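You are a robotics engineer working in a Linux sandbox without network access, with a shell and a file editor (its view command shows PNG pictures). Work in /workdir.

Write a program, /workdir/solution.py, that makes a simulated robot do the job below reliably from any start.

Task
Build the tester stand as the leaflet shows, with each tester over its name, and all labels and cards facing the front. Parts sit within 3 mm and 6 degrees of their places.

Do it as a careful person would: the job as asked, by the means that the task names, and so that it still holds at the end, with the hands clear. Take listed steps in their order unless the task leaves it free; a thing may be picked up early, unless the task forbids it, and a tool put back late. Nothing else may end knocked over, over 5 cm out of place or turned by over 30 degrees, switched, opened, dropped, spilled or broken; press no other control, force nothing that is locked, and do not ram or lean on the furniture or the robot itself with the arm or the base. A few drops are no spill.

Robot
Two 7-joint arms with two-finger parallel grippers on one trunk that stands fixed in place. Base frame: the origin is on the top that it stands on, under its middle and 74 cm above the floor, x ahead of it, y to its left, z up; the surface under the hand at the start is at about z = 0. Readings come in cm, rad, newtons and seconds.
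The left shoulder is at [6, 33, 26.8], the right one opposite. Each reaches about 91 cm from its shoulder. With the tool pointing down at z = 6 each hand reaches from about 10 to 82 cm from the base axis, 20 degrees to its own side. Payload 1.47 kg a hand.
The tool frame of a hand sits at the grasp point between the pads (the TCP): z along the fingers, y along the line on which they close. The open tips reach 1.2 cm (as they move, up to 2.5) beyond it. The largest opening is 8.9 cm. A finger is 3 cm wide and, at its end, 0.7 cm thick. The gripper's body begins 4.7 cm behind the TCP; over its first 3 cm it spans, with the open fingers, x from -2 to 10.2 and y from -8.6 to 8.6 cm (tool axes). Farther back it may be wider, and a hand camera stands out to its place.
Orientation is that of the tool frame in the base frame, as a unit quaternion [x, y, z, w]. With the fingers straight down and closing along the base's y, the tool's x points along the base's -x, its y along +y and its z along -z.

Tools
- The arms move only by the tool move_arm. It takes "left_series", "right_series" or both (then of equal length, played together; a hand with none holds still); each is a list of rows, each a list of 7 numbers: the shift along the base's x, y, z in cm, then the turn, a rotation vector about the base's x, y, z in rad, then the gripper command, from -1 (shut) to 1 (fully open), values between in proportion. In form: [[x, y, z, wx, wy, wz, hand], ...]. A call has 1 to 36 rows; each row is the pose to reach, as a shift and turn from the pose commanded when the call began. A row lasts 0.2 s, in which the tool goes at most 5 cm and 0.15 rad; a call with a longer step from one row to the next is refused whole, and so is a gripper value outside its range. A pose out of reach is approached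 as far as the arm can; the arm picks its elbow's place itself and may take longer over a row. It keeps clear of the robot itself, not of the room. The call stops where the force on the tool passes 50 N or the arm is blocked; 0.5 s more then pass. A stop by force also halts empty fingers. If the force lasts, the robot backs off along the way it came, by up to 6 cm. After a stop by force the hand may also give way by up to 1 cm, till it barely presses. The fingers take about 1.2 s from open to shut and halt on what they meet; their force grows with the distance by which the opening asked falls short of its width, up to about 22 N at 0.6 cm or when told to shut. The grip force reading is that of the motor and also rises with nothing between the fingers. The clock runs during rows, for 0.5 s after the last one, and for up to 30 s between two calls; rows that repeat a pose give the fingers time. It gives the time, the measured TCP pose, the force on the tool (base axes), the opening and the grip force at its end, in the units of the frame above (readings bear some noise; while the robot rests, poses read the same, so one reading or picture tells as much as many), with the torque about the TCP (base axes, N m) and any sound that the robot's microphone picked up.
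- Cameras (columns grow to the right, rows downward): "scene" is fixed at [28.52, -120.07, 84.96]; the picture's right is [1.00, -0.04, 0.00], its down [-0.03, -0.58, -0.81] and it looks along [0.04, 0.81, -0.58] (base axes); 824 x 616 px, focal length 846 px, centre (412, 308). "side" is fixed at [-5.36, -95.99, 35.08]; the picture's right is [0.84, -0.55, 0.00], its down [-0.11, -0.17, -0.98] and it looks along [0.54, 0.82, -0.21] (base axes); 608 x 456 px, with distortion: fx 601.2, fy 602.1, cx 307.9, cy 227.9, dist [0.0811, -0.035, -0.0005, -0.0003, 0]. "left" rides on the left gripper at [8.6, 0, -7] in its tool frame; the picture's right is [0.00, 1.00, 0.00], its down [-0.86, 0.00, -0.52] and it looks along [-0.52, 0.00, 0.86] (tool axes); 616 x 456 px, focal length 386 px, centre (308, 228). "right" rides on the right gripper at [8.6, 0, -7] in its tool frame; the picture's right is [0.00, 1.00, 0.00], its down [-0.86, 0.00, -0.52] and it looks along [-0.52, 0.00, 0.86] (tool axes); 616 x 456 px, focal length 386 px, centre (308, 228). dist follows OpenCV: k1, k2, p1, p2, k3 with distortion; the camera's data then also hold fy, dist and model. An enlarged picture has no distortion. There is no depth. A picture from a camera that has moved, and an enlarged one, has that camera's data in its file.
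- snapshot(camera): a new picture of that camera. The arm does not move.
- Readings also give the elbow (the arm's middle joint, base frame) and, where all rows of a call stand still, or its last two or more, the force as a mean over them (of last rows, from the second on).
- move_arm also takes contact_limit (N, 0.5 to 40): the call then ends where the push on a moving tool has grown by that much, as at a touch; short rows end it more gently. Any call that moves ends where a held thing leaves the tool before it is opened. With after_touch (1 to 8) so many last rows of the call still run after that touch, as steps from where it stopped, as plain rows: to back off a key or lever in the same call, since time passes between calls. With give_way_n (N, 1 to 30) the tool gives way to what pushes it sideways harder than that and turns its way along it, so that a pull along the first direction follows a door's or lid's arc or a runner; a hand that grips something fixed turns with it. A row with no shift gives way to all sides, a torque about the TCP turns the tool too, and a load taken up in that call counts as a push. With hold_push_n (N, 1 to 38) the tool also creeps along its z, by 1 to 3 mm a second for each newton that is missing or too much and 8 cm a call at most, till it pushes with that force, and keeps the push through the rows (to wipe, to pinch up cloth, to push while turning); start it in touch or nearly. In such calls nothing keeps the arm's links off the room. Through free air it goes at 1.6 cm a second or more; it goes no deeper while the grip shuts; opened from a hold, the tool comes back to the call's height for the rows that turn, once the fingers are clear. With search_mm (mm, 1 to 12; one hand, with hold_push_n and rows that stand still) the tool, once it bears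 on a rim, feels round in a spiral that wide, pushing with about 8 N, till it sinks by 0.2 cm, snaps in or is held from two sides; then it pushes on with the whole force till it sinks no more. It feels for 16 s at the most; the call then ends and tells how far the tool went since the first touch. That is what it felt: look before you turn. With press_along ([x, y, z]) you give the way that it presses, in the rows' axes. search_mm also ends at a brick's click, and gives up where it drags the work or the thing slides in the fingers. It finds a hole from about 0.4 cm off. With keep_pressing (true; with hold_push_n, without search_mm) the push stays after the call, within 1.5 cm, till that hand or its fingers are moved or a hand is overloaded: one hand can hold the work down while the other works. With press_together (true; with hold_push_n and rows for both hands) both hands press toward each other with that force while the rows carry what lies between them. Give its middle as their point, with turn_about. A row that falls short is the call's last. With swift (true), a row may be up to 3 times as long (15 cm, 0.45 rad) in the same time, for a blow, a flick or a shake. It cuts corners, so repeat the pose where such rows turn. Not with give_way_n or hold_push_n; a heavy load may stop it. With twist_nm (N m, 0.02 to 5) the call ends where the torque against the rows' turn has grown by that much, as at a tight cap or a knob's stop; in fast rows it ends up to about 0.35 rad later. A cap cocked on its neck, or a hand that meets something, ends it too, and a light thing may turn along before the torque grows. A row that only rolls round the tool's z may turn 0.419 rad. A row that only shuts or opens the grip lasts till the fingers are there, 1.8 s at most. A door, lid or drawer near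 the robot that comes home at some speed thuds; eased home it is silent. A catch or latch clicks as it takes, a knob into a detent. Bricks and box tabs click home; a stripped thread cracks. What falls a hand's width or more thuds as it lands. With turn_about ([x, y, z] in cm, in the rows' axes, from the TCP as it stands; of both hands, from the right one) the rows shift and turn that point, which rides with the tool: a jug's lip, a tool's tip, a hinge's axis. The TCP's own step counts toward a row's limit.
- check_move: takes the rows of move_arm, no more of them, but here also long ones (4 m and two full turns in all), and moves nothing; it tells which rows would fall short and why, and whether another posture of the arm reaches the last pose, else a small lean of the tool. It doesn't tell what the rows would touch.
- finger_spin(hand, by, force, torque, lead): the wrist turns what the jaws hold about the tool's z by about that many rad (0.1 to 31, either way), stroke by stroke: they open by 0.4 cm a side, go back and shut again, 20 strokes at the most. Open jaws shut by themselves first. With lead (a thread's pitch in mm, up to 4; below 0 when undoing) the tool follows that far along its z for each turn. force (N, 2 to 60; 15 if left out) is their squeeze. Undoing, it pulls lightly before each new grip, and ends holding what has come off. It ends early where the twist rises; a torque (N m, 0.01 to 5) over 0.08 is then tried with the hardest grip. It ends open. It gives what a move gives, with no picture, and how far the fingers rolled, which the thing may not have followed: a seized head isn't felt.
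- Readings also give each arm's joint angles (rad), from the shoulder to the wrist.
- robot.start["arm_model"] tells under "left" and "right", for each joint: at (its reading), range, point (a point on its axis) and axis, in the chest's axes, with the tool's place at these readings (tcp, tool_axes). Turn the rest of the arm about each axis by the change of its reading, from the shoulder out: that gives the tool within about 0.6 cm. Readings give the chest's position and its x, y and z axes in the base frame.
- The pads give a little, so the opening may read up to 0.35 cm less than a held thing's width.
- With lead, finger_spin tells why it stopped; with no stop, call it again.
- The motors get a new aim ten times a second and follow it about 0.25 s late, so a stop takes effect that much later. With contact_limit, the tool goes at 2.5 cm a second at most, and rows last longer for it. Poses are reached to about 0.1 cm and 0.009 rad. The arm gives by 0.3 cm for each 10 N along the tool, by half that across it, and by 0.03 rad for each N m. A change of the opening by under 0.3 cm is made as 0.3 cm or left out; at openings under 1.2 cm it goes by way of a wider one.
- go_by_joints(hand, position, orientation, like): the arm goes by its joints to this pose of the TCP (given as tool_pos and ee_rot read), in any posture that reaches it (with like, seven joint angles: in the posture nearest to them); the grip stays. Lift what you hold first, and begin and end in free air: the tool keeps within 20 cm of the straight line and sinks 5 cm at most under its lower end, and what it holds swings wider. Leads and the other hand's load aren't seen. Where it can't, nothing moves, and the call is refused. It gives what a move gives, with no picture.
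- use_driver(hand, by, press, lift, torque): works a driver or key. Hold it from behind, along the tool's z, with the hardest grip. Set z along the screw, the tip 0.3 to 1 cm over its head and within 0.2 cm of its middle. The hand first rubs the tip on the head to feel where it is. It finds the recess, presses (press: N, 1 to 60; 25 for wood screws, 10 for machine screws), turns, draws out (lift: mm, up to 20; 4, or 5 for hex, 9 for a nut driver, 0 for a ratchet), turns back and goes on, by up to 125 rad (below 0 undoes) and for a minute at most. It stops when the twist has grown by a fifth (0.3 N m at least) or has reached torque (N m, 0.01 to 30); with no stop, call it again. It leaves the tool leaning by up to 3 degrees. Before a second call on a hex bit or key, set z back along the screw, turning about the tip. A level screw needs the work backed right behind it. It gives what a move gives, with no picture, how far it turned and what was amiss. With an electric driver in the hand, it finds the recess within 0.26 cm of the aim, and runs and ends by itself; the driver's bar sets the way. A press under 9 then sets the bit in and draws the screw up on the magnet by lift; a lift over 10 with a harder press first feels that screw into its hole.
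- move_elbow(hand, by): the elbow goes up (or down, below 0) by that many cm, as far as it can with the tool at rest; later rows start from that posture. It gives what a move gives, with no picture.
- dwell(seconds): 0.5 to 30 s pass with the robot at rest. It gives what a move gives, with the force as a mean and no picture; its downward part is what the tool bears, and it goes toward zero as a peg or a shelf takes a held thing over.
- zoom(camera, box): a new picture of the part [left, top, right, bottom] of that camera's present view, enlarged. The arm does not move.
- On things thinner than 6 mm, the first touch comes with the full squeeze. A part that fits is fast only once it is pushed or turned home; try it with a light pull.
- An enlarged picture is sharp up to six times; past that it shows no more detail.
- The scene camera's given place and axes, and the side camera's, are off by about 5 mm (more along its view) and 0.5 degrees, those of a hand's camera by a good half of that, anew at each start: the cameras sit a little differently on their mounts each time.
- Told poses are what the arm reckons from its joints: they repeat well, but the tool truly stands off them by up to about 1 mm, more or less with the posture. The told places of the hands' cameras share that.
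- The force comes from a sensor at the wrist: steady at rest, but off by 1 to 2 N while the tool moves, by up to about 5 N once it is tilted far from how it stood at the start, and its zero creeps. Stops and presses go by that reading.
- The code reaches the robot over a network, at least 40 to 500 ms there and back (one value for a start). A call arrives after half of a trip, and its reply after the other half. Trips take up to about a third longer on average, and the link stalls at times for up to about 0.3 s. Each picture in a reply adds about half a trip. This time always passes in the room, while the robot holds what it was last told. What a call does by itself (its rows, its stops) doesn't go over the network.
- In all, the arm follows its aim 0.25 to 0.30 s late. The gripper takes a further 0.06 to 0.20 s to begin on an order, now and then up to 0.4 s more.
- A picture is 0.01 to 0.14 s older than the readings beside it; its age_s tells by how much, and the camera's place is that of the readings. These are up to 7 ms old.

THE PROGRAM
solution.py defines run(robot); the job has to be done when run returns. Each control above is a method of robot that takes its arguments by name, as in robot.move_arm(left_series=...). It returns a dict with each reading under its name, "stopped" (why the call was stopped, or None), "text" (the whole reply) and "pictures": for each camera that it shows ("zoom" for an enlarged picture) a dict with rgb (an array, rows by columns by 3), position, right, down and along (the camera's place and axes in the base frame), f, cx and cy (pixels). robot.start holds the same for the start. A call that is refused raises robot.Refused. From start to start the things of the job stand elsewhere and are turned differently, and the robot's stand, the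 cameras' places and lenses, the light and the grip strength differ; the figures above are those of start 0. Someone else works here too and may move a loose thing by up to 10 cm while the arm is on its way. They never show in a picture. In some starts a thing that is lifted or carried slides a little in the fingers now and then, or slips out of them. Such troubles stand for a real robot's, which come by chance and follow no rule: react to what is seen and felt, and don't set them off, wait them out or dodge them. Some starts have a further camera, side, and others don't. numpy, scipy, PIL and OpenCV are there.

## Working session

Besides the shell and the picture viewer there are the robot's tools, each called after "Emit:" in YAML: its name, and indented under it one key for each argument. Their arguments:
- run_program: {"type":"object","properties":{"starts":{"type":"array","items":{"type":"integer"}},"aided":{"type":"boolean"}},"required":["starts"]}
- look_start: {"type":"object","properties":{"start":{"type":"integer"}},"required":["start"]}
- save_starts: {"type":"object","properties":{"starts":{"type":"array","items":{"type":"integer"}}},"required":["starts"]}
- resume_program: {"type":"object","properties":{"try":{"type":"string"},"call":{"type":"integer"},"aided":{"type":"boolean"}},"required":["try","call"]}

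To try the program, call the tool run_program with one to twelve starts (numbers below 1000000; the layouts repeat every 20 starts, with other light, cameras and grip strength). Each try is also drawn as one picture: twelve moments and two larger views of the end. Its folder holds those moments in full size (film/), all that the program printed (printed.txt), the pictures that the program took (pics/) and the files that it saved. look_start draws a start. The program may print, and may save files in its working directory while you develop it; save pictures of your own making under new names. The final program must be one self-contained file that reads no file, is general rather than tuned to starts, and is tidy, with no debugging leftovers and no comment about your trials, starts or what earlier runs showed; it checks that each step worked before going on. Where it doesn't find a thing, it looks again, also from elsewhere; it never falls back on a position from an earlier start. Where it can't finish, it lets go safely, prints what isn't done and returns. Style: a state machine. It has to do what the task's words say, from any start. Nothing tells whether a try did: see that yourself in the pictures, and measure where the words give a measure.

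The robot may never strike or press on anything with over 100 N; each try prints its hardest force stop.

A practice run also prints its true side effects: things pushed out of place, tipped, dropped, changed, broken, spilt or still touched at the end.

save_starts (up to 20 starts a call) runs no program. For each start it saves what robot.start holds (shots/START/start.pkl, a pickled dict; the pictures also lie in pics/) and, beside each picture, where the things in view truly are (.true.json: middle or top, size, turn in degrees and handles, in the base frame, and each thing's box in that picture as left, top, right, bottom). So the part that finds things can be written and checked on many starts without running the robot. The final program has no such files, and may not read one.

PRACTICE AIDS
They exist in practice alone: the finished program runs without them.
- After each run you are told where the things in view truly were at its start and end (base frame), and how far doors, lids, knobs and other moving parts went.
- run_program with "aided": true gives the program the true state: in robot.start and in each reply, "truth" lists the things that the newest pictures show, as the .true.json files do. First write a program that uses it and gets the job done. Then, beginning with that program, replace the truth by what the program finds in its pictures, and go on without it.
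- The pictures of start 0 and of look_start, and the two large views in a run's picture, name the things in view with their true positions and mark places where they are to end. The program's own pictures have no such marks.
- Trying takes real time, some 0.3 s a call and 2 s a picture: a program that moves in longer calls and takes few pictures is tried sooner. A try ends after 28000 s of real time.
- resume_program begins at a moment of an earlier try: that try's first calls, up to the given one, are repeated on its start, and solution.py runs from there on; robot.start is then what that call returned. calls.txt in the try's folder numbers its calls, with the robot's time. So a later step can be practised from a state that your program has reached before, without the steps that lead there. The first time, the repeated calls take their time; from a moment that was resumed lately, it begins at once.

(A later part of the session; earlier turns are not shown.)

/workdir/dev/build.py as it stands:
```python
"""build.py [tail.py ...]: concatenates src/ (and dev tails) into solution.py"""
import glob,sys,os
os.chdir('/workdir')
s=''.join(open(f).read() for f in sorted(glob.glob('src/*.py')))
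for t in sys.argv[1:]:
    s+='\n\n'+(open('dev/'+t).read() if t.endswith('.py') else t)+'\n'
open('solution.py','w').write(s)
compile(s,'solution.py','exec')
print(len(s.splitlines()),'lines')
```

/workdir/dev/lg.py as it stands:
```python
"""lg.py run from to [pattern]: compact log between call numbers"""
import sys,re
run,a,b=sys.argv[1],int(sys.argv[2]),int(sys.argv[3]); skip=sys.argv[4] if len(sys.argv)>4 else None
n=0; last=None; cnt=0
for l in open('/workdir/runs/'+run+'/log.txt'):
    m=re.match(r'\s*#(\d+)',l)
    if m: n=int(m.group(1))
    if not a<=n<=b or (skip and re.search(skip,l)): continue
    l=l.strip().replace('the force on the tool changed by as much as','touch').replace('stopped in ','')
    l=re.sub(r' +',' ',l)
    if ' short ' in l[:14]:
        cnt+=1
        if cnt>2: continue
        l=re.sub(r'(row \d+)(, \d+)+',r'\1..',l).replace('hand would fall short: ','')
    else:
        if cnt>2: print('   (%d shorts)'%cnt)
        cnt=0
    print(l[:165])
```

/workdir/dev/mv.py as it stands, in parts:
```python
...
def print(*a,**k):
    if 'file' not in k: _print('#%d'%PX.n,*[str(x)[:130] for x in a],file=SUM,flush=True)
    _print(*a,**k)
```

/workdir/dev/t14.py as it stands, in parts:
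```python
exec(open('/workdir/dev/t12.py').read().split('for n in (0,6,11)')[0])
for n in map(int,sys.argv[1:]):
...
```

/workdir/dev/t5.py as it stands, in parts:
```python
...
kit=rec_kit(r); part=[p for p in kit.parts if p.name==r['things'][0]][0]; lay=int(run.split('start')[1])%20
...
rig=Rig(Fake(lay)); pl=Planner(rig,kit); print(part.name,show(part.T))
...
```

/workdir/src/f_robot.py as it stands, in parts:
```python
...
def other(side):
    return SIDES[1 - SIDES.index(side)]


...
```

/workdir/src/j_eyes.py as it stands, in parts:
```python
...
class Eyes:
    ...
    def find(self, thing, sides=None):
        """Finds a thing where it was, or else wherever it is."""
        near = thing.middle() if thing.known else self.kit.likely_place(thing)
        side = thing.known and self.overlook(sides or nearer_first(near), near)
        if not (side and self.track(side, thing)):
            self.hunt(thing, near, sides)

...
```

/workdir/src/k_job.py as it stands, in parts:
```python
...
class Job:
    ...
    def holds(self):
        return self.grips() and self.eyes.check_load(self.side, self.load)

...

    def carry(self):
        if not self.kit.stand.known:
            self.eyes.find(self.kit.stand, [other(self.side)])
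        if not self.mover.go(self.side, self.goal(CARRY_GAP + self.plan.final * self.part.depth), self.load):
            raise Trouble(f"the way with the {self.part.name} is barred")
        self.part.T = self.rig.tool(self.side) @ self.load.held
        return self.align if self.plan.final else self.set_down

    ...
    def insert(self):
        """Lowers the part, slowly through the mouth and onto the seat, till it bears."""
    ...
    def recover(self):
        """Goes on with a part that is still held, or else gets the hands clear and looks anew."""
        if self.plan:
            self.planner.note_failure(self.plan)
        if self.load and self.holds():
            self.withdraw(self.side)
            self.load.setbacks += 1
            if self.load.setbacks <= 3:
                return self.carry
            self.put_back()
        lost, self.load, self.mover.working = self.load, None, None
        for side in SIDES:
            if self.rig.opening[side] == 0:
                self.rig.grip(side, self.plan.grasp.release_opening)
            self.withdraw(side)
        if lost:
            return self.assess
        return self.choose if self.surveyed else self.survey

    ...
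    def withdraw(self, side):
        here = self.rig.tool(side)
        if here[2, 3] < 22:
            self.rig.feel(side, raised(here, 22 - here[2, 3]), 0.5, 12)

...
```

```bash
cd /workdir && cp -r src old/src_044 && python3 - <<'E'
import sys; sys.path.insert(0,'/workdir/dev'); from ed import *
sub('k','''    def carry(self):
        if not self.kit.stand.known:
            self.eyes.find(self.kit.stand, [other(self.side)])
''','''    def carry(self):
        """Takes the part over its goal; after a setback the free hand first looks where the stand is."""
        if self.load.setbacks:
            self.eyes.find(self.kit.stand, [other(self.side)])
''')
E
grep -n "stand.known" src/*; cat src/g_find.py | head -210
```

```text
src/e_parts.py:383:                + [self.stand.T @ p.seat for p in kin if p in self.parts and self.stand.known])
src/j_eyes.py:288:            stand.known = False
src/k_job.py:72:        if not self.kit.stand.known:


# ---------------------------------------------------------------- finding things

WORK_AREA = np.array([8.0, -62.0]), np.array([54.0, 62.0])
GRID, SEARCH_RADIUS = 0.5, 22.0
DIRECTIONS = 8
TIPS = (15, 30, 42, 54, 64, 73, 82, 90, 98, 107, 118, 135, 180)
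CARD_TIPS = (0, -7, 7, -15, 15, -25, 25, 90)
INKED, BLANK = 0.035, 0.02


def colour_match(rgb, colour):
    """How well shares of white match a colour, in light or shade."""
    level = np.maximum(rgb.max(axis=-1), 0.02)
    tint = np.linalg.norm(rgb / level[..., None] - np.float32(colour) / max(colour), axis=-1)
    return np.exp(-0.5 * ((tint / 0.14) ** 2 + (np.log(level / max(colour)) / 0.6) ** 2))


def in_sight(view, points, others):
    seen = view.within(view.project(points)[0], 2)
    for other in [*view.limbs, *others]:
        seen &= ~other.hides(points, view.eye, 0.05)
    return seen


def has_colours(views, thing, others):
    """Whether the pictures have a thing's colours where they should."""
    matches = []
    for view in views:
        local = thing.shape.surface(carry(inverse(thing.T), view.eye))
        local = local[in_sight(view, carry(thing.T, local), [other for other in others if isinstance(other, Part)])]
        paint = thing.paint(thing.T, local)
        if paint:
            rgb = sample(view.blurred(1.4), view.project(carry(thing.T, local))[0]) / view.mount.white
            matches += list(np.max([colour_match(rgb, colour) * shown for colour, shown in paint], axis=0))
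    return len(matches) < 3 or np.mean(matches) > 0.25


def direction_bins(normals):
    return np.arctan2(normals[..., 1], normals[..., 0]) / np.pi * DIRECTIONS


def steepest_slopes(view):
    """The slopes along the columns and rows of a picture, at each pixel in the channel that changes most."""
    image = 16 * np.sqrt(blur(view, 1.0))
    dx, dy = cv2.Sobel(image, cv2.CV_32F, 1, 0), cv2.Sobel(image, cv2.CV_32F, 0, 1)
    steepest = np.hypot(dx, dy).argmax(axis=-1)[..., None]
    return (np.take_along_axis(slope, steepest, -1)[..., 0] for slope in (dx, dy))


def edge_nearness(view, known):
    """For each direction, how near each pixel is to an edge across it that no known thing explains."""
    dx, dy = steepest_slopes(view)
    edges = cv2.Canny(dx.astype(np.int16), dy.astype(np.int16), 10, 22, L2gradient=True)
    for thing in known:
        for pixel in EdgeMatch(view, thing, 0.2, known).pixels:
            cv2.circle(edges, [int(v + 0.5) for v in pixel], 2, 0, -1)
    direction, near = direction_bins(np.dstack([dx, dy])), np.empty((DIRECTIONS, *edges.shape), np.float32)
    for k in range(DIRECTIONS):
        across = np.abs((direction - k + DIRECTIONS / 2) % DIRECTIONS - DIRECTIONS / 2) < 1
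        distance = cv2.distanceTransform(np.uint8(~((edges > 0) & across)), cv2.DIST_L2, 3)
        near[k] = np.exp(-0.5 * (np.minimum(distance, 20) / 2.5) ** 2)
    near -= 0.4 * near.mean(axis=0)
    return near


class Clues:
    """Rates how well one picture shows a thing at a pose T, moved by each of many shifts."""

    def __init__(self, view, thing, known):
        self.view, self.thing, self.nearness = view, thing, edge_nearness(view, known)
        self.matches = {}

    def match(self, colour):
        """How well each pixel has a colour; a card's is spread a little, as it may show as a mere sliver."""
        if colour not in self.matches:
            sigma, spread = (0.7, 5) if self.thing.is_card else (1.4, 1)
            match = colour_match(self.view.blurred(sigma) / np.float32(self.view.mount.white), colour)
            self.matches[colour] = cv2.dilate(match, np.ones((spread, spread)))
        return self.matches[colour]

    def pixels(self, points, shifts):
        """Rows and columns of the shifted points, and which of them are in the picture."""
        view, camera = self.view, self.view.camera
        local, moves = np.float32(carry(inverse(camera), points).T), np.float32(shifts @ camera[:3, :3]).T
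        x, y, z = local[:, None] + moves[..., None]
        scale = np.float32(view.f) / np.maximum(z, 1)
        column, row = ((v * scale + float(middle + 0.5)).astype(np.int32) for v, middle in zip((x, y), view.centre))
        inside = (column > 0) & (column < view.size[0]) & (row > 0) & (row < view.size[1])
        return row * inside, column * inside, inside

    def colour(self, T, shifts):
        """For each shift, how well each of some points on the thing has its colour."""
        local = self.thing.shape.surface(carry(inverse(T), self.view.eye))
        paint = self.thing.paint(T, local)
        if not paint:
            return np.ones((len(shifts), 1))
        row, column, inside = self.pixels(carry(T, local), shifts)
        return np.max([self.match(colour)[row, column] * shown for colour, shown in paint], axis=0) * inside

    def outline(self, T, shifts):
        local, across, weight = self.thing.shape.contour(carry(inverse(T), self.view.eye), self.view.f)
        some = np.searchsorted(np.cumsum(weight), (np.arange(60) + 0.5) / 60 * weight.sum())
        direction = np.round(direction_bins(across[some] @ T[:3, :3].T @ self.view.camera[:3, :3])).astype(int)
        row, column, inside = self.pixels(carry(T, local[some]), shifts)
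        return (self.nearness[direction % DIRECTIONS, row, column] * inside).mean(axis=1)


class Terrain:
    """The heights of what a part may come to rest on, or against, around a place."""

    CELL, CELLS = 0.25, 300

    def __init__(self, middle, things):
        self.middle, self.heights = middle[:2], np.zeros((self.CELLS, self.CELLS), np.float32)
        boxes = [carry(thing.T, box_corners(*box)) for thing in things for box in thing.shape.boxes]
        for corners in sorted(boxes, key=lambda corners: corners[:, 2].max()):
            outline = cv2.convexHull(self.cells(corners[:, :2] - self.middle) + self.CELLS // 2)
            cv2.fillConvexPoly(self.heights, outline, float(corners[:, 2].max()))
        self.beside = cv2.dilate(self.heights, np.ones((5, 5), np.uint8))

    def cells(self, offsets):
        return np.round(offsets / self.CELL).astype(np.int32)

    def rests(self, thing, T, offsets):
        """Of the level offsets from a pose T, those at which a thing is at rest, each with the height for that."""
        skin = carry(T, thing.skin) - (*self.middle, 0)
        skin = skin[np.argsort(skin[:, 2])]
        tiles = np.round(skin[:, :2] / max(1.2, thing.height / 7))
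        under = skin[np.unique(tiles, axis=0, return_index=True)[1]]
        strides = [1, self.CELLS]
        index = ((self.cells(offsets) + self.CELLS // 2) @ strides)[:, None] + self.cells(under[:, :2]) @ strides
        height = (self.heights.take(index) - np.float32(under[:, 2])).max(axis=1)
        touches = height[:, None] + np.float32(under[:, 2]) - self.beside.take(index) < 0.6
        along = under[:, :2] @ unit(T[:2, 2])
        steady = touches[:, along < 0.3].any(axis=1) & touches[:, along > -0.3].any(axis=1)
        return np.c_[offsets, height][steady]


def attitudes(thing, fallen):
    """The ways in which a thing may be turned, with its middle over the origin."""
    if not isinstance(thing, Part):
        return [spin(EZ, yaw) for yaw in range(-132, -47, 3) if not fallen]
    if fallen:
        rolls = (0, 180 if thing.is_card else 90)
        turns = [spin(EZ, yaw) @ spin(EX, tip) @ spin(EZ, roll)
                 for yaw, tip, roll in itertools.product(range(0, 360, 8), TIPS, rolls)
                 if tip <= 90 or not (thing.reversible or thing.is_card)]
    elif thing.is_card:
        turns = [spin(EZ, yaw) @ spin(EY, tip) for yaw, tip in itertools.product(range(-180, 1, 6), CARD_TIPS)]
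    else:
        turns = [spin(EZ, yaw) for yaw in range(0, 180, 12)]
    return [turn @ shift(z=-thing.height / 2) for turn in turns]


def possible_poses(thing, kit, near, fallen):
    """The ways in which a thing may rest around a place: each a pose and the shifts that it may have."""
    terrain = Terrain(near, kit.things(thing) + kit.known_scenery())
    steps = np.arange(-SEARCH_RADIUS, SEARCH_RADIUS + GRID, GRID)
    offsets = np.array(list(itertools.product(steps, steps)))
    offsets = offsets[np.all((offsets + near[:2] > WORK_AREA[0]) & (offsets + near[:2] < WORK_AREA[1]), axis=1)]
    for T in (shift(*near[:2]) @ T for T in attitudes(thing, fallen)):
        yield T, terrain.rests(thing, T, offsets) if isinstance(thing, Part) else np.pad(offsets, ((0, 0), (0, 1)))
    if thing.is_card and not fallen:
        yield from ((T, np.zeros((1, 3))) for T in kit.perches(thing))


def guesses(views, thing, kit, near, fallen):
    """The poses around a place at which the pictures seem to show a thing, the likeliest first."""
    clues, rated = [Clues(view, thing, kit.things(thing) + kit.known_scenery()) for view in views], []
    for T, shifts in possible_poses(thing, kit, near, fallen):
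        likeness = np.hstack([clue.colour(T, shifts) for clue in clues])
        colour = np.minimum(1, 1.5 * likeness.sum(axis=1) / max(likeness.shape[1], 1))
        shifts, colour = shifts[colour > 0.35], colour[colour > 0.35]
        if len(shifts):
            scores = colour * np.mean([clue.outline(T, shifts) for clue in clues], axis=0)
            rated += [(scores[i], pose(shifts[i]) @ T) for i in np.argsort(-scores)[:6]]
    taken = []
    for score, T in sorted(rated, key=lambda entry: -entry[0]):
        if score > 0.15 and all(thing.displacement(T, other) > 0.9 for other in taken):
            taken.append(T)
            yield T


def ink(view, part, others):
    """The contrast of fine detail on the face that a part turns to the camera; None if it is hidden."""
    eye = carry(inverse(part.T), view.eye)
    points = carry(part.T, part.label_points(-np.sign(eye[1]), 64))
    seen = in_sight(view, points.reshape(-1, 3), others).reshape(64, 64)
    seen = cv2.erode(np.uint8(seen), np.ones((9, 9), np.uint8)) > 0
    if seen.mean() < 0.4 or abs(unit(eye - EZ * part.height / 2)[1]) < 0.15:
        return None
    face = np.log(sample(view.blurred(0.7), view.project(points)[0]).mean(axis=-1) + 10)
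    detail = cv2.GaussianBlur(face, (0, 0), 1.2) - cv2.GaussianBlur(face, (0, 0), 1.2, sigmaY=5)
    return np.percentile(np.abs(detail[seen]), 80)


def shows_print(view, part, others):
    """Whether the face that a part turns to the camera bears its writing; None if that is unclear."""
    contrast = ink(view, part, others)
    return None if contrast is None or BLANK < contrast < INKED else bool(contrast >= INKED)
```

```bash
cd /workdir && python3 dev/build.py dbg.py "P_SHIFT=.4; P_STAND=.8" mv.py
```

```text
2736 lines
```

Emit:
run_program:
  starts: [14,3,5,12]
  aided: true

```text
start 14: the program ran to its end; ended at 6049 s after 3257 calls; force stops 0; side effects: none; picture: runs/045_start14/film.png
truly, at the start (base frame, cm): tester stand middle [24.0, 0.1, 1.2], turned -100.0 degrees; plinth middle [18.6, -18.5, 2.2], turned -124.0 degrees; night lotion tester middle [31.5, -28.2, 5.9], turned -79.0 degrees; hand lotion tester middle [25.6, -31.2, 5.4], turned -136.0 degrees; foot talc tester middle [29.8, -19.1, 4.8], turned -79.0 degrees; grooved post middle [26.1, 32.7, 5.8], turned -96.0 degrees; grooved post middle [24.9, 19.7, 5.8], turned -96.0 degrees; header card middle [32.1, 25.5, 9.3], turned -96.0 degrees; price ticket middle [20.2, 26.7, 2.7], turned -96.0 degrees; baby t-shirt middle [49.1, 3.0, 3.8], its own corners (two of the hem, then the upper outer ends) [[44.3, -0.6, 0.6], [47.6, 0.8, 0.6], [57.3, -2.1, 1.1], [45.5, 12.2, 0.5]], the middle of its top edge [57.2, 7.5, 1.1], 24% lying open; linen basket middle [48.5, 4.0, 3.5], turned -90.0 degrees; card board middle [26.0, 26.1, 1.9], turned -96.0 degrees; tester stand leaflet middle [51.7, -35.8, 13.3], turned -80.0 degrees; tester board middle [25.9, -24.4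, 0.3], turned -79.0 degrees
truly, at the end (base frame, cm): tester stand middle [25.0, 18.8, 1.2], turned -83.0 degrees; plinth middle [24.9, 18.7, 3.2], turned 97.0 degrees; night lotion tester middle [25.0, 18.7, 8.6], turned -84.0 degrees; hand lotion tester middle [24.0, 25.9, 5.7], turned -83.0 degrees; foot talc tester middle [25.7, 11.7, 5.1], turned -84.0 degrees; grooved post middle [28.1, 28.4, 5.4], turned -83.0 degrees; grooved post middle [30.2, 10.2, 5.4], turned -83.0 degrees; header card middle [29.1, 19.2, 10.9], turned -83.0 degrees; price ticket middle [26.3, -9.2, 0.1], turned -90.0 degrees; pump head middle [26.0, -72.0, 18.9], turned -90.0 degrees; screw collar middle [26.0, -70.0, 13.5], turned -90.0 degrees; lotion pump middle [26.0, -70.0, 12.0], turned -90.0 degrees; tester stand leaflet middle [51.7, -35.8, 13.3], turned -80.0 degrees; card board middle [25.1, 41.3, 1.9], turned -98.0 degrees; bulk lotion bottle middle [26.0, -70.0, 6.9], turned -90.0 degrees
Trouble: the stand has moved.
Trouble: the stand has moved.
Trouble: the stand has moved.
Trouble: the way with the hand lotion is barred.
Trouble: the way with the hand lotion is barred.
Trouble: the way with the hand lotion is barred.
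Trouble: the right hand was stopped in a small move: stopped in row 4 (right hand): the held thing left the tool; the commanded pose is now the measured one.
The header card is not seen in its place.
Trouble: the price ticket is not to be seen.
Trouble: the price ticket is not to be seen.
Trouble: the price ticket is not to be seen.
Trouble: the price ticket is not to be seen.
Trouble: the price ticket is not to be seen.
Trouble: the price ticket is not to be seen.
Trouble: the price ticket is not to be seen.
Not done: price ticket.

start 3: the program ran to its end; ended at 1647 s after 996 calls; force stops 0; side effects: none; picture: runs/045_start3/film.png
truly, at the start (base frame, cm): tester stand middle [25.7, 0.7, 1.2], turned -93.0 degrees; plinth middle [22.9, -18.3, 2.2], turned -95.0 degrees; night lotion tester middle [31.7, -26.7, 5.9], turned -90.0 degrees; hand lotion tester middle [22.1, -26.8, 5.4], turned -90.0 degrees; foot talc tester middle [33.7, -15.7, 4.8], turned 146.0 degrees; grooved post middle [26.1, 35.0, 5.8], turned -96.0 degrees; grooved post middle [24.6, 22.1, 5.8], turned -96.0 degrees; header card middle [32.0, 27.8, 9.3], turned -96.0 degrees; price ticket middle [20.1, 29.1, 2.7], turned -96.0 degrees; tester stand leaflet middle [53.0, -38.6, 13.3], turned -99.0 degrees; baby t-shirt middle [49.1, 3.0, 3.8], its own corners (two of the hem, then the upper outer ends) [[44.3, -0.6, 0.6], [47.6, 0.8, 0.6], [57.3, -2.1, 1.1], [45.5, 12.2, 0.5]], the middle of its top edge [57.2, 7.5, 1.1], 24% lying open; tester board middle [26.9, -21.9, 0.3], turned -90.0 degrees; linen basket middle [48.5, 4.0, 3.5], turned -90.0 degrees; card board middle [25.8, 28.5, 1.9], turned -96.0 degrees
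truly, at the end (base frame, cm): tester stand middle [25.7, 0.7, 1.2], turned -93.0 degrees; plinth middle [25.6, 0.7, 3.2], turned 86.0 degrees; night lotion tester middle [25.6, 0.7, 8.6], turned -95.0 degrees; hand lotion tester middle [25.9, 7.9, 5.7], turned -93.0 degrees; foot talc tester middle [25.0, -6.6, 5.1], turned -94.0 degrees; grooved post middle [30.4, 9.5, 5.4], turned -93.0 degrees; grooved post middle [29.4, -8.7, 5.4], turned -96.0 degrees; header card middle [29.9, 0.4, 10.9], turned -93.0 degrees; price ticket middle [21.3, 0.9, 3.1], turned -93.0 degrees; pump head middle [26.0, -72.0, 18.9], turned -90.0 degrees; screw collar middle [26.0, -70.0, 13.5], turned -90.0 degrees; lotion pump middle [26.0, -70.0, 12.0], turned -90.0 degrees; tester stand leaflet middle [53.0, -38.6, 13.3], turned -99.0 degrees; bulk lotion bottle middle [26.0, -70.0, 6.9], turned -90.0 degrees; card board middle [25.8, 28.5, 1.9], turned -96.0 degrees
The foot talc is not where it was.
Trouble: the left hand was stopped on its way: stopped in row 11 (left hand): the held thing left the tool; the commanded pose is now the measured one.
The tester stand is built.

start 5: the program ran to its end; ended at 2986 s after 2401 calls; force stops 0; side effects: none; picture: runs/045_start5/film.png
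truly, at the start (base frame, cm): tester stand middle [23.4, 13.5, 1.2], turned -89.0 degrees; plinth middle [22.1, -5.2, 2.2], turned -148.0 degrees; night lotion tester middle [31.6, -15.1, 5.9], turned 87.0 degrees; hand lotion tester middle [21.7, -17.5, 5.4], turned -85.0 degrees; foot talc tester middle [30.5, -7.4, 4.8], turned -85.0 degrees; grooved post middle [26.0, 43.0, 5.8], turned -90.0 degrees; grooved post middle [26.0, 30.0, 5.8], turned -90.0 degrees; header card middle [32.7, 36.5, 9.3], turned -90.0 degrees; price ticket middle [20.7, 36.5, 2.7], turned -90.0 degrees; baby t-shirt middle [49.1, 12.9, 3.8], its own corners (two of the hem, then the upper outer ends) [[44.3, 9.4, 0.6], [47.6, 10.8, 0.6], [57.3, 7.9, 1.1], [45.5, 22.2, 0.5]], the middle of its top edge [57.2, 17.4, 1.1], 24% lying open; linen basket middle [48.5, 14.0, 3.5], turned -90.0 degrees; card board middle [26.5, 36.5, 1.9], turned -90.0 degrees; tester stand leaflet middle [54.7, -24.9, 13.3], turned -95.0 degrees; tester board middle [26.1, -12.3, 0.3], turned -85.0 degrees
truly, at the end (base frame, cm): tester stand middle [24.6, 16.4, 1.2], turned -80.0 degrees; plinth middle [24.4, 16.4, 3.2], turned -80.0 degrees; night lotion tester middle [24.4, 16.4, 8.6], turned -81.0 degrees; hand lotion tester middle [23.2, 23.5, 5.7], turned -80.0 degrees; foot talc tester middle [25.7, 9.3, 5.1], turned -79.0 degrees; grooved post middle [27.1, 26.2, 5.4], turned -80.0 degrees; grooved post middle [30.3, 8.1, 5.4], turned -80.0 degrees; header card middle [28.7, 17.2, 10.9], turned -80.0 degrees; price ticket middle [20.5, 38.4, 2.7], turned -90.0 degrees; pump head middle [26.0, -62.0, 18.9], turned -90.0 degrees; screw collar middle [26.0, -60.0, 13.5], turned -90.0 degrees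; lotion pump middle [26.0, -60.0, 12.0], turned -90.0 degrees; bulk lotion bottle middle [26.0, -60.0, 6.9], turned -90.0 degrees; card board middle [26.3, 38.5, 1.9], turned -90.0 degrees; tester stand leaflet middle [54.7, -24.9, 13.3], turned -95.0 degrees
The plinth is not where it was.
Trouble: the stand has moved.
Trouble: no hand can take the price ticket.
Trouble: no hand can take the price ticket.
Trouble: no hand can take the price ticket.
Trouble: no hand can take the price ticket.
Trouble: no hand can take the price ticket.
Trouble: no hand can take the price ticket.
Trouble: no hand can take the price ticket.
Not done: price ticket.

start 12: the program ran to its end; ended at 1767 s after 1301 calls; force stops 0; side effects: none; picture: runs/045_start12/film.png
truly, at the start (base frame, cm): tester stand middle [31.7, -2.9, 1.2], turned -89.0 degrees; plinth middle [29.1, -22.8, 2.2], turned 5.0 degrees; night lotion tester middle [33.9, -30.0, 5.9], turned -22.0 degrees; hand lotion tester middle [25.6, -31.0, 5.4], turned -97.0 degrees; foot talc tester middle [36.2, -22.9, 4.8], turned -97.0 degrees; grooved post middle [31.0, 28.0, 5.8], turned -90.0 degrees; grooved post middle [31.0, 15.0, 5.8], turned -90.0 degrees; header card middle [37.7, 21.5, 9.3], turned -90.0 degrees; price ticket middle [25.7, 21.5, 2.7], turned -90.0 degrees; card board middle [31.5, 21.5, 1.9], turned -90.0 degrees; baby t-shirt middle [54.1, -2.0, 3.8], its own corners (two of the hem, then the upper outer ends) [[49.3, -5.6, 0.6], [52.6, -4.2, 0.6], [62.3, -7.1, 1.1], [50.5, 7.2, 0.5]], the middle of its top edge [62.2, 2.5, 1.1], 24% lying open; linen basket middle [53.5, -1.0, 3.5], turned -90.0 degrees; tester board middle [30.9, -26.8, 0.3], turned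 -97.0 degrees; tester stand leaflet middle [56.0, -41.1, 13.3], turned -80.0 degrees
truly, at the end (base frame, cm): tester stand middle [31.7, -2.9, 1.2], turned -89.0 degrees; plinth middle [31.5, -2.9, 3.2], turned 92.0 degrees; night lotion tester middle [31.6, -2.9, 8.6], turned -87.0 degrees; hand lotion tester middle [31.4, 4.3, 5.7], turned -89.0 degrees; foot talc tester middle [31.7, -10.1, 5.1], turned -88.0 degrees; grooved post middle [35.7, 6.3, 5.4], turned -89.0 degrees; grooved post middle [36.1, -11.9, 5.4], turned -89.0 degrees; header card middle [35.9, -2.8, 10.9], turned -89.0 degrees; price ticket middle [27.3, -2.9, 3.1], turned -89.0 degrees; pump head middle [31.0, -77.0, 18.9], turned -90.0 degrees; screw collar middle [31.0, -75.0, 13.5], turned -90.0 degrees; lotion pump middle [31.0, -75.0, 12.0], turned -90.0 degrees; tester stand leaflet middle [56.0, -41.1, 13.3], turned -80.0 degrees; bulk lotion bottle middle [31.0, -75.0, 6.9], turned -90.0 degrees
Trouble: the stand has moved.
Trouble: the stand is not to be seen.
Trouble: the stand has moved.
Trouble: lifting the plinth ended early: stopped in row 7 (left hand): the held thing left the tool; the commanded pose is now the measured one.
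Trouble: the stand has moved.
Trouble: the stand has moved.
Trouble: the stand has moved.
Trouble: the stand is not to be seen.
The tester stand is built.
```

```bash
cd /workdir && python3 - <<'E'
import sys; sys.path.insert(0,'/workdir/dev'); from ed import *
sub('k','''    def carry(self):
        """Takes the part over its goal; after a setback the free hand first looks where the stand is."""
        if self.load.setbacks:
            self.eyes.find(self.kit.stand, [other(self.side)])
''','''    def reorient(self):
        """The free hand looks where the stand is, after a bump or when it has moved."""
        self.eyes.find(self.kit.stand, [other(self.side)])
        return self.carry

    def carry(self):
''')
sub('k','''        if self.load and self.holds():
            self.withdraw(self.side)
            self.load.setbacks += 1
            if self.load.setbacks <= 3:
                return self.carry
''','''        if self.load and self.holds():
            in_doubt = self.rig.reply["stopped"] or not self.kit.stand.known
            self.withdraw(self.side)
            self.load.setbacks += 1
            if self.load.setbacks <= 3:
                return self.reorient if in_doubt else self.carry
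''')
E
cat dev/lib.py; head -30 dev/t5.py dev/t9.py dev/t12.py dev/t13.py dev/t14.py | cut -c1-220
```

```text
import glob,sys,os,pickle,time,json
exec(compile(''.join(open(f).read() for f in sorted(glob.glob('/workdir/src/*.py'))),'all','exec'))
sys.path.insert(0,'/workdir/dev')
from mont import mont
np.set_printoptions(precision=2,suppress=True,linewidth=170)
def show(T): return '%s yaw %.1f tilt %.1f'%(np.round(T[:3,3],2),heading(T),tilt(T))
class Fake:
    class Refused(Exception): pass
    def __init__(s,n): s.start=pickle.load(open(f'/workdir/shots/{n}/start.pkl','rb'))
    def check_move(s,**k): return {'text':''}
NAMES={'stand':'tester stand','night lotion':'night lotion tester','foot talc':'foot talc tester','hand lotion':'hand lotion tester'}
def truth_kit(n):
    T={}
    for f in glob.glob(f'/workdir/shots/{n}/pics/*.true.json'):
        for t in json.load(open(f))['things']: T[t['name'],tuple(t['centre'])]=t
    kit=Kit()
    posts=sorted((t for t in T.values() if t['name']=='grooved post'),key=lambda t:t['centre'][1])
    for th in (kit.stand,kit.card_board,kit.tester_board,*kit.parts):
        c=[t for t in T.values() if t['name']==NAMES.get(th.name,th.name)]
        if th in kit.posts: c=posts[kit.posts.index(th):][:1]
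        if not c or c[0].get('yaw') is None: continue
        t=c[0]; th.T=pose((*t['centre'][:2],t['foot_top_z'][0]))@spin(EZ,t['yaw']); th.known=True
    return kit
@functools.lru_cache(None)
def pic_map(run):
    calls=[int(l.split()[0]) for l in open(run+'/calls.txt') if l.split()[-1] in('zoom','snapshot')]
    files=sorted((os.path.basename(f)[:-4] for f in glob.glob(run+'/pics/*.png') if not os.path.basename(f).startswith('000')),key=lambda f:int(f.split('_')[0]))
    assert len(calls)==len(files),(len(calls),len(files))
    return dict(zip(calls,files))
def load_pic(run,id):
    id=pic_map(run)[int(id.split('_')[0])]
    j=json.load(open(f'{run}/pics/{id}.json')); j['rgb']=cv2.imread(f'{run}/pics/{id}.png')[:,:,::-1]; return j
def load_view(run,v,with_error=True):
    hands=[Placed(T,gripper_shape(w,n==len(gripper_boxes(3.0)))) for T,w,n in v['hands']]
    for b in v.get('arms',()): a=Arm(b[:2]); a.balls=b; hands.append(a)
    m=Mount(); m.T=v['mount'].copy(); m.white=v.get('white'); o=View(load_pic(run,v['id']),v.get('side'),m,Placed(v['error'].copy()) if with_error else None,hands); o.id=v['id']; o.truth=v['truth']; return o
def rec_kit(r):
    kit=Kit()
    for t in (kit.stand,kit.card_board,kit.tester_board,*kit.parts,*kit.scenery):
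        if t.name in r['poses']: t.T=r['poses'][t.name].copy(); t.known=True
    return kit
def draw(view,things,others=(),flip=True):
    im=np.ascontiguousarray((255*(view.rgb[:,:,::-1]/255.)**.8).astype('u1'))
    for t in things:
        m=EdgeMatch(view,t,.15,list(things)+list(others))
        if not len(m.local): continue
        close=(m.belief*(np.abs(m.found)<np.maximum(.05*m.scale,1)[:,None])).max(1)
        for p,c in zip(m.pixels,close): cv2.circle(im,(int(p[0]*8),int(p[1]*8)),8,(0,255,0) if c>.4 else (0,0,255),-1,cv2.LINE_AA,3)
    return im[::-1,::-1].copy() if flip else im
def snapshots(run):
    """full snapshots of a run with the last poses known in it"""
    R=pickle.load(open(run+'/rec.pkl','rb')); seen=set(); out=[]
    for r in R:
        for v in r['views']:
            if v['id'] not in seen and 'zoom' not in v['id']: seen.add(v['id']); out.append((r,v))
    return R,out
def whites(run,R):
    kit=rec_kit(R[-1]); W={}
    for side,r in zip(SIDES,[r for r in R if r['tag']=='calibrate']):
        P=carry(kit.stand.T,[(x,y,2.4) for x in(-7,-4,4,7) for y in(-3,3)])
        W[side]=np.median(np.vstack([sample(w.rgb,w.project(P)[0]) for w in (load_view(run,v) for v in r['views'])]),0)
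    return W
def true_scenery(kit,n):
    T={}
    for f in glob.glob('/workdir/shots/%d/pics/*.true.json'%n):
        for t in json.load(open(f))['things']: T[t['name']]=t
    def P(n): t=T[n]; return pose((*t['centre'][:2],0))@spin(EZ,t['yaw'])
    for th,tr in zip(kit.scenery,(P('linen basket')@shift(0,-11.2),P('tester stand leaflet')@shift(0,-9.65))): th.T=tr; th.known=True
def desc(p):
    g=p.grasp.tool; t=p.start@g
    return '%s %s %s%.1f at%.1f play%.1f roll%.0f yaw %.0f>%.0f tilt %.0f'%(p.part.name,type(p.grasp).__name__,p.side[0].upper(),p.cost,g[2,3],p.grasp.play,p.grasp.roll,hand_yaw(t),hand_yaw(p.goal@g),180-tilt(t))+('' if p.final else ' @'+show(p.goal)+' | '+desc(p.sequels[0]))
==> dev/t5.py <==
"""t5.py run call [real]: plans offline for the part last looked at before that call"""
exec(open('/workdir/dev/lib.py').read())
run,n=sys.argv[1],int(sys.argv[2])
R=[r for r in pickle.load(open('/workdir/runs/'+run+'/rec.pkl','rb')) if r['n']<=n]; r=R[-1]
kit=rec_kit(r); part=[p for p in kit.parts if p.name==r['things'][0]][0]; lay=int(run.split('start')[1])%20
for p in kit.parts:
    if apart(p.T,kit.seat_line(p,p.T))[0]<.3: p.on_stand=inverse(kit.stand.T)@p.T
true_scenery(kit,lay)
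rig=Rig(Fake(lay)); pl=Planner(rig,kit); print(part.name,show(part.T))
t0=time.time(); last=None; k=0
for i,p in enumerate(pl.plans(part,0)):
    key=p.part,type(p.grasp),p.final,p.final or tilt(p.goal)>20,p.grasp.play,p.grasp.roll
    k=k+1 if key==last else 0; last=key
    if k<1: print(i,'%.0fs'%(time.time()-t0),desc(p))
print('end %.0fs'%(time.time()-t0))

==> dev/t9.py <==
exec(open('/workdir/dev/t5.py').read().split('t0=time')[0])
w=Ways(pl,part,2); t0=time.time()
print('endings',len(w.endings),[(round(g.tool[2,3],1),round(hand_yaw(s@g.tool)),round(180-tilt(s@g.tool)),c.round(1).tolist()) for g,s,c in w.endings[:6]],'%.0fs'%(time.time()-t0))
print('standing',len(w.standing_stops),[show(s[0].start) for s in w.standing_stops[:6]],'%.0fs'%(time.time()-t0))
print('lying',len(w.lying_stops),'%.0fs'%(time.time()-t0))
for s in w.lying_stops[:4]: print('  ',show(s[0].start),desc(s[0]))
tk=w.takes(part.T,w.holds); print('takes',len(tk))
print('relay',len(w.relaying(part.T,w.holds,w.lying_stops)))

==> dev/t12.py <==
exec(open('/workdir/dev/lib.py').read())
def trial(n,part_i,T,label):
    rig=Rig(Fake(n)); kit=truth_kit(n); pl=Planner(rig,kit); part=kit.parts[part_i]
    for p in kit.parts[:part_i]: p.T=kit.stand.T@p.seat; p.known=True; p.on_stand=p.seat
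    true_scenery(kit,n); part.T=T(kit,part); t0=time.time()
    p=next(iter(pl.plans(part,0)),None); print(n,label,show(part.T),'->',p and desc(p),'%.1fs'%(time.time()-t0))
for n in (0,6,11):
    trial(n,2,lambda k,p:k.card_board.T@k.holders[p],'holder')
    trial(n,7,lambda k,p:k.card_board.T@k.holders[p],'holder')
    for x,y in ((14,14),(16,22),(14,2),(18,28),(13,-5)):
        trial(n,7,lambda k,p:k.set_on_floor(p,shift(x,y)@spin(EZ,-88)),'standing')
    for a in (-45,-30,-15,15,30,45):
        trial(n,7,lambda k,p:k.set_on_floor(p,k.card_board.T@shift(0,-1)@spin(EX,a)),'lean%d'%a)
        trial(n,2,lambda k,p:k.set_on_floor(p,k.card_board.T@shift(0,3)@spin(EX,a)),'lean%d'%a)
    for a in (-27,17):
        trial(n,7,lambda k,p:raised(k.set_on_floor(p,k.card_board.T@shift(5,-6)@spin(EY,a)),0),'roll%d'%a)

==> dev/t13.py <==
"""t13.py run:call ...: the candidates of a search, offline"""
from lib import *
ims=[];lab=[]
for a in sys.argv[1:]:
    run,n=a.split(':'); run='/workdir/runs/'+run; R=pickle.load(open(run+'/rec.pkl','rb'))
    r=[r for r in R if r['n']==int(n) and r['tag']=='search'][-1]
    kit=rec_kit(r); part=[p for p in kit.parts if p.name==r['things'][0]][0]; part.known=False
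    views=[load_view(run,v,False) for v in r['views']]; tr=(views[-1].truth.get(part.name) or [{}])[0]
    print(a,'truth',tr.get('centre'),tr.get('yaw'),tr.get('tilt'))
    eyes=Eyes(None,kit,None); others=kit.things(part); top=(0,None)
    for name,tries in (('sock',kit.sockets(part)),('up',guesses(views,part,kit,r['near'],False)),('fall',guesses(views,part,kit,r['near'],True))):
        t0=time.time()
        for i,part.T in enumerate(itertools.islice(tries,5)):
            g=part.middle(); s=eyes.best_rest(part,views,lambda:support(views,part,others,least=.45)); c=has_colours(views,part,others)
            print('  ',name,g.round(1),'->',part.middle().round(2),'y%.0f t%.0f'%(heading(part.T),tilt(part.T)),'s %.2f'%s,c,[round(float(support([v],part,others,least=.45)),2) for v in views])
            if c and s>top[0]: top=s,[draw(v,[part],others) for v in views]
        print('   %.0fs'%(time.time()-t0))
    if top[1]: ims+=top[1]; lab+=[a]*len(top[1])
mont(ims,3,'/workdir/v/a.png',lab)

==> dev/t14.py <==
exec(open('/workdir/dev/t12.py').read().split('for n in (0,6,11)')[0])
for n in map(int,sys.argv[1:]):
    trial(n,7,lambda k,p:k.card_board.T@k.holders[p],'holder')
    trial(n,7,lambda k,p:shift(12.5,7.5)@spin(EZ,-85),'near')
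    for x in (-12,-8,-5,-2,0,4): trial(n,7,lambda k,p:k.stand.T@shift(x,-6.0),'front%d'%x)
    for x,y in ((-5,-4.5),(-8,-3.5),(1,-3.5)): trial(n,7,lambda k,p:k.stand.T@shift(x,y,2.4),'on%d'%x)
    for i in (0,5,12,17): trial(n,7,lambda k,p:list(k.perches(p))[i],'perch')
```

```bash
cd /workdir && python3 - <<'E'
import json,glob
for s in range(20):
    d={}
    for f in glob.glob(f'shots/{s}/*.true.json')+glob.glob(f'shots/{s}/pics/*.true.json'):
        j=json.load(open(f)); 
        for t in (j if isinstance(j,list) else j.get('things',j.get('truth',[]))): d[t['name']]=t
    print(s,*['%s (%.1f,%.1f) %.0f |'%(n[:6],*d[n]['centre'][:2],d[n]['yaw']) for n in('tester stand','card board','tester board','price ticket') if n in d])
E
python3 dev/lg.py 045_start5 880 1250 "ink|sup \[" | cut -c1-200 | tail -40
```

```text
0 tester (27.4,-1.3) -88 | card b (31.2,28.9) -93 | tester (31.5,-23.5) -90 | price  (25.4,29.2) -93 |
1 tester (22.7,-5.2) -97 | card b (25.9,21.9) -86 | tester (26.5,-28.5) -90 | price  (20.1,21.5) -86 |
2 tester (33.0,6.6) -95 | card b (30.8,32.7) -87 | tester (28.9,-18.9) -79 | price  (25.0,32.4) -87 |
3 tester (25.7,0.7) -93 | card b (25.8,28.5) -96 | tester (26.9,-21.9) -90 | price  (20.1,29.1) -96 |
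4 tester (22.6,-2.9) -78 | card b (26.7,23.0) -90 | tester (24.9,-26.6) -94 | price  (20.9,23.0) -90 |
5 tester (23.4,13.5) -89 | card b (26.5,36.5) -90 | tester (26.1,-12.3) -85 | price  (20.7,36.5) -90 |
6 tester (18.9,0.8) -97 | card b (21.5,26.5) -90 | tester (21.5,-23.5) -90 | price  (15.7,26.5) -90 |
7 tester (26.1,2.7) -79 | card b (26.5,26.5) -90 | tester (24.9,-22.5) -98 | price  (20.7,26.5) -90 |
8 tester (33.4,8.2) -88 | card b (30.8,31.3) -88 | tester (27.6,-19.2) -91 | price  (25.0,31.1) -88 |
9 tester (25.0,0.3) -97 | card b (26.5,25.1) -92 | tester (23.9,-23.9) -91 | price  (20.7,25.4) -92 |
10 tester (27.1,-8.1) -93 | card b (31.0,19.7) -89 | tester (31.5,-33.5) -90 | price  (25.2,19.5) -89 |
11 tester (23.4,-3.6) -76 | card b (26.5,21.5) -90 | tester (26.5,-29.3) -75 | price  (20.7,21.5) -90 |
12 tester (31.7,-2.9) -89 | card b (31.5,21.5) -90 | tester (30.9,-26.8) -97 | price  (25.7,21.5) -90 |
13 tester (26.5,2.4) -92 | card b (26.4,26.8) -91 | tester (25.9,-22.9) -96 | price  (20.6,27.0) -91 |
14 tester (24.0,0.1) -100 | card b (26.0,26.1) -96 | tester (25.9,-24.4) -79 | price  (20.2,26.7) -96 |
15 tester (27.1,-9.4) -86 | card b (25.7,18.7) -90 | tester (26.7,-33.9) -89 | price  (19.9,18.7) -90 |
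16 tester (28.5,5.4) -79 | card b (31.5,31.5) -90 | tester (31.5,-18.5) -90 | price  (25.7,31.5) -90 |
17 tester (22.6,1.6) -84 | card b (26.6,25.9) -91 | tester (24.6,-23.4) -89 | price  (20.8,26.0) -91 |
18 tester (29.3,-2.7) -85 | card b (31.2,24.2) -92 | tester (31.7,-27.8) -86 | price  (25.4,24.4) -92 |
19 tester (28.3,0.4) -86 | card b (26.5,26.5) -90 | tester (24.7,-23.1) -88 | price  (20.7,26.5) -90 |
#880 short right row 7.. (row 7: the arm would meet the robot's body; short by 6.2 cm and 0.0 rad; no clear posture reaches the last pose
#881 short right row 6.. (row 6: the arm would meet the robot's body; short by 6.3 cm and 0.0 rad; no clear posture reaches the last pose
   (195 shorts)
#1085 search basket -> True [37.17 14.16 0.06] y-90.0 t0.9 sup 0.96 cpu 2
#1096 search leaflet -> True [ 45. -24.17 0.11] y-95.4 t0.5 sup 1.00 cpu 2
TROUBLE no hand can take the price ticket
#1096 t=1927 rt=1494 RECOVER price ticket
#1096 t=1927 rt=1494 CHOOSE price ticket
#1096 t=1927 rt=1494 LOCATE price ticket
#1102 short left row 1 (row 1: the arm would meet the robot's body; short by 4.4 cm and 0.14 rad; another posture of the arm reaches the la
#1105 t=1952 rt=1507 MAKE_PLAN price ticket
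#1111 short right row 6.. (row 6: the arm would meet the robot's body; short by 6.2 cm and 0.0 rad; no clear posture reaches the last pose
#1112 short right row 7.. (row 7: the arm would meet the robot's body; short by 6.2 cm and 0.0 rad; no clear posture reaches the last pose
```

```bash
cd /workdir && grep "short" runs/045_start5/log.txt | awk '{n=substr($1,2)+0; if(n>870&&n<1085) print}' | sed -E 's/#[0-9]+ short //; s/row [0-9, ]+\(row [0-9]+: /(/; s/short by.*//' | sort | uniq -c | sort -rn | head; python3 dev/t5.py 045_start5 879 | cut -c1-260; grep -n "WRIST" src/b_shapes.py | head -3
```

```text
    199       right hand would fall short: (the arm would meet the robot's body; 
      3       right hand would fall short: (joint 7 at its end (1 is at the shoulder); 
price ticket [20.56 36.54  0.68] yaw -90.1 tilt 0.3
0 3s price ticket Grasp R3.7 at5.1 play1.8 roll0 yaw -90>-80 tilt 15
3 3s price ticket Grasp R4.4 at5.1 play3.0 roll0 yaw -90>-80 tilt 15
5 3s price ticket Grasp R4.7 at5.1 play4.5 roll0 yaw -90>-80 tilt 15
6 3s price ticket Grasp R4.8 at5.1 play3.0 roll0 yaw -90>-80 tilt 12
7 3s price ticket Grasp R4.8 at5.1 play4.5 roll0 yaw -90>-80 tilt 18
8 15s price ticket Grasp R3.7 at5.1 play1.8 roll0 yaw -90>-80 tilt 15
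11 15s price ticket Grasp R4.4 at5.1 play3.0 roll0 yaw -90>-80 tilt 15
13 15s price ticket Grasp R4.7 at5.1 play4.5 roll0 yaw -90>-80 tilt 15
14 15s price ticket Grasp R4.8 at5.1 play3.0 roll0 yaw -90>-80 tilt 12
15 15s price ticket Grasp R4.8 at5.1 play4.5 roll0 yaw -90>-80 tilt 18
17 15s price ticket Grasp R5.4 at5.1 play1.8 roll0 yaw 90>100 tilt 15
18 15s price ticket Grasp R5.4 at5.1 play1.8 roll0 yaw -90>-90 tilt 15 @[ 32.31 -14.54   0.6 ] yaw -90.0 tilt 0.0 | price ticket Grasp L2.3 at5.1 play1.8 roll0 yaw 90>100 tilt 7
34 15s price ticket Grasp R5.4 at5.1 play1.8 roll0 yaw 90>100 tilt 7
36 15s price ticket Grasp R5.4 at5.1 play1.8 roll0 yaw -90>-90 tilt 18 @[ 32.31 -10.04   0.6 ] yaw -90.0 tilt 0.0 | price ticket Grasp L2.3 at5.1 play1.8 roll0 yaw 90>100 tilt 7
84 31s price ticket Grasp R5.4 at5.1 play1.0 roll0 yaw -90>-90 tilt 15 @[ 32.31 -14.54   0.6 ] yaw -90.0 tilt 0.0 | price ticket Grasp L2.3 at5.1 play1.8 roll0 yaw 90>100 tilt 7
end 36s
229:WRIST = 24.7
265:    return np.vstack([np.c_[ring * share, np.full(24, z - WRIST)] for share, z in ((1, -3), (1, 3), (0.7, 5))])
```

```bash
cd /workdir && for d in runs/04[1-3]*; do l=$(( ${d##*start} % 20 )); echo "$l $(grep -A400 'MAKE_PLAN price' $d/log.txt 2>/dev/null | grep -m1 '^  plan')"; done | sort -n
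```

```text
0   plan right cost 2.6 w 0.2 yaw -93>-88 lean -15 final
1 
1   plan left cost 2.9 w 0.2 yaw 94>83 lean 15 final
2 
2   plan right cost 2.6 w 0.2 yaw 93>85 lean 10 final
3 
3   plan right cost 2.6 w 0.2 yaw -97>-93 lean -15 final
4 
4   plan right cost 2.9 w 0.2 yaw 89>102 lean 7 final
5   plan right cost 3.3 w 0.2 yaw -89>-89 lean -15 final
6   plan right cost 3.2 w 0.2 yaw 90>83 lean 12 final
7 
7   plan right cost 2.5 w 0.2 yaw -90>-80 lean -15 final
8   plan right cost 2.6 w 0.2 yaw -88>-88 lean -15 final
9   plan right cost 2.8 w 0.2 yaw -92>-96 lean -15 final
10 
10   plan left cost 2.2 w 0.2 yaw 91>87 lean 7 final
11   plan right cost 3.0 w 0.2 yaw -90>-77 lean 7 final
12   plan left cost 2.3 w 0.2 yaw 90>91 lean 12 final
13   plan right cost 2.7 w 0.2 yaw -91>-92 lean -15 final
14   plan right cost 2.8 w 0.2 yaw -95>-100 lean -12 final
14   plan right cost 2.9 w 0.2 yaw 85>80 lean 12 final
15   plan left cost 2.5 w 0.2 yaw 90>94 lean 15 final
15   plan left cost 2.5 w 0.2 yaw 90>94 lean 15 final
16   plan right cost 2.6 w 0.2 yaw -90>-79 lean -15 final
16   plan right cost 2.6 w 0.2 yaw -91>-79 lean -18 final
17   plan right cost 2.6 w 0.2 yaw -91>-84 lean -15 final
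17   plan right cost 2.6 w 0.2 yaw -91>-84 lean -18 final
18   plan right cost 2.7 w 0.2 yaw 89>95 lean 10 final
19   plan right cost 2.7 w 0.2 yaw -90>-86 lean -15 final
```

```bash
cd /workdir && python3 dev/lg.py 045_start5 850 885 "ink" | cut -c1-200; cat runs/045_start5/sum.txt; grep "#880 short" runs/045_start5/log.txt | cut -c1-300
```

```text
#852 measure_seated hand lotion -> True [23.19 23.46 1. ] y-80.0 t0.2 err [ 0.01 -0.05 0.16] dyaw 0.0 sup [1.0, 1.0, 0.97, 0.99]
#852 measure_seated stand -> False [24.65 16.39 0.05] y-79.8 t0.1 err [ 0.06 -0.01 0.05] dyaw 0.2 sup [0.96, 0.99, 0.91, 0.92]
on stand [ 0. 0.01 0.04 -0.06 0.1 -0.22]
#852 t=1675 rt=1193 CHOOSE hand lotion
#852 t=1675 rt=1193 LOCATE price ticket
#855 short left row 1 (row 1: the arm would meet the robot's body; short by 3.6 cm and 0.244 rad; another posture of the arm reaches the l
#861 track price ticket left -> True [20.56 36.5 0.73] y-90.0 t0.2 err [ 0.06 -1.9 -0.07] dyaw -0.0 sup [0.66]
#862 short left row 4.. (row 4: the arm would meet the robot's body; short by 1.3 cm and 0.471 rad; another posture of the arm r
#863 short left row 11 (row 11: the arm would meet the robot's body; short by 7.6 cm and 0.0 rad; another posture of the arm reaches the l
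#868 track price ticket left -> True [20.56 36.54 0.68] y-90.1 t0.3 err [ 0.06 -1.85 -0.12] dyaw -0.1 sup [0.66]
#868 t=1720 rt=1212 MAKE_PLAN price ticket
#873 short right row 6.. (row 6: the arm would meet the robot's body; short by 6.3 cm and 0.0 rad; no clear posture reaches the last pose
#874 short right row 7.. (row 7: the arm would meet the robot's body; short by 6.3 cm and 0.0 rad; no clear posture reaches the last pose
#340 SHIFT plinth for plinth [ 0.8 -2.4  0. ]
#350 The plinth is not where it was.
#525 SHIFT stand for foot talc [8.8 0.  0. ]
#560 Trouble: the stand has moved.
#1096 Trouble: no hand can take the price ticket.
#1314 Trouble: no hand can take the price ticket.
#1530 Trouble: no hand can take the price ticket.
#1746 Trouble: no hand can take the price ticket.
#1963 Trouble: no hand can take the price ticket.
#2182 Trouble: no hand can take the price ticket.
#2401 Trouble: no hand can take the price ticket.
#2401 Not done: price ticket.
      #880 short right hand would fall short: row 7, 8 (row 7: the arm would meet the robot's body; short by 6.2 cm and 0.0 rad; no clear posture reaches the last pose
```

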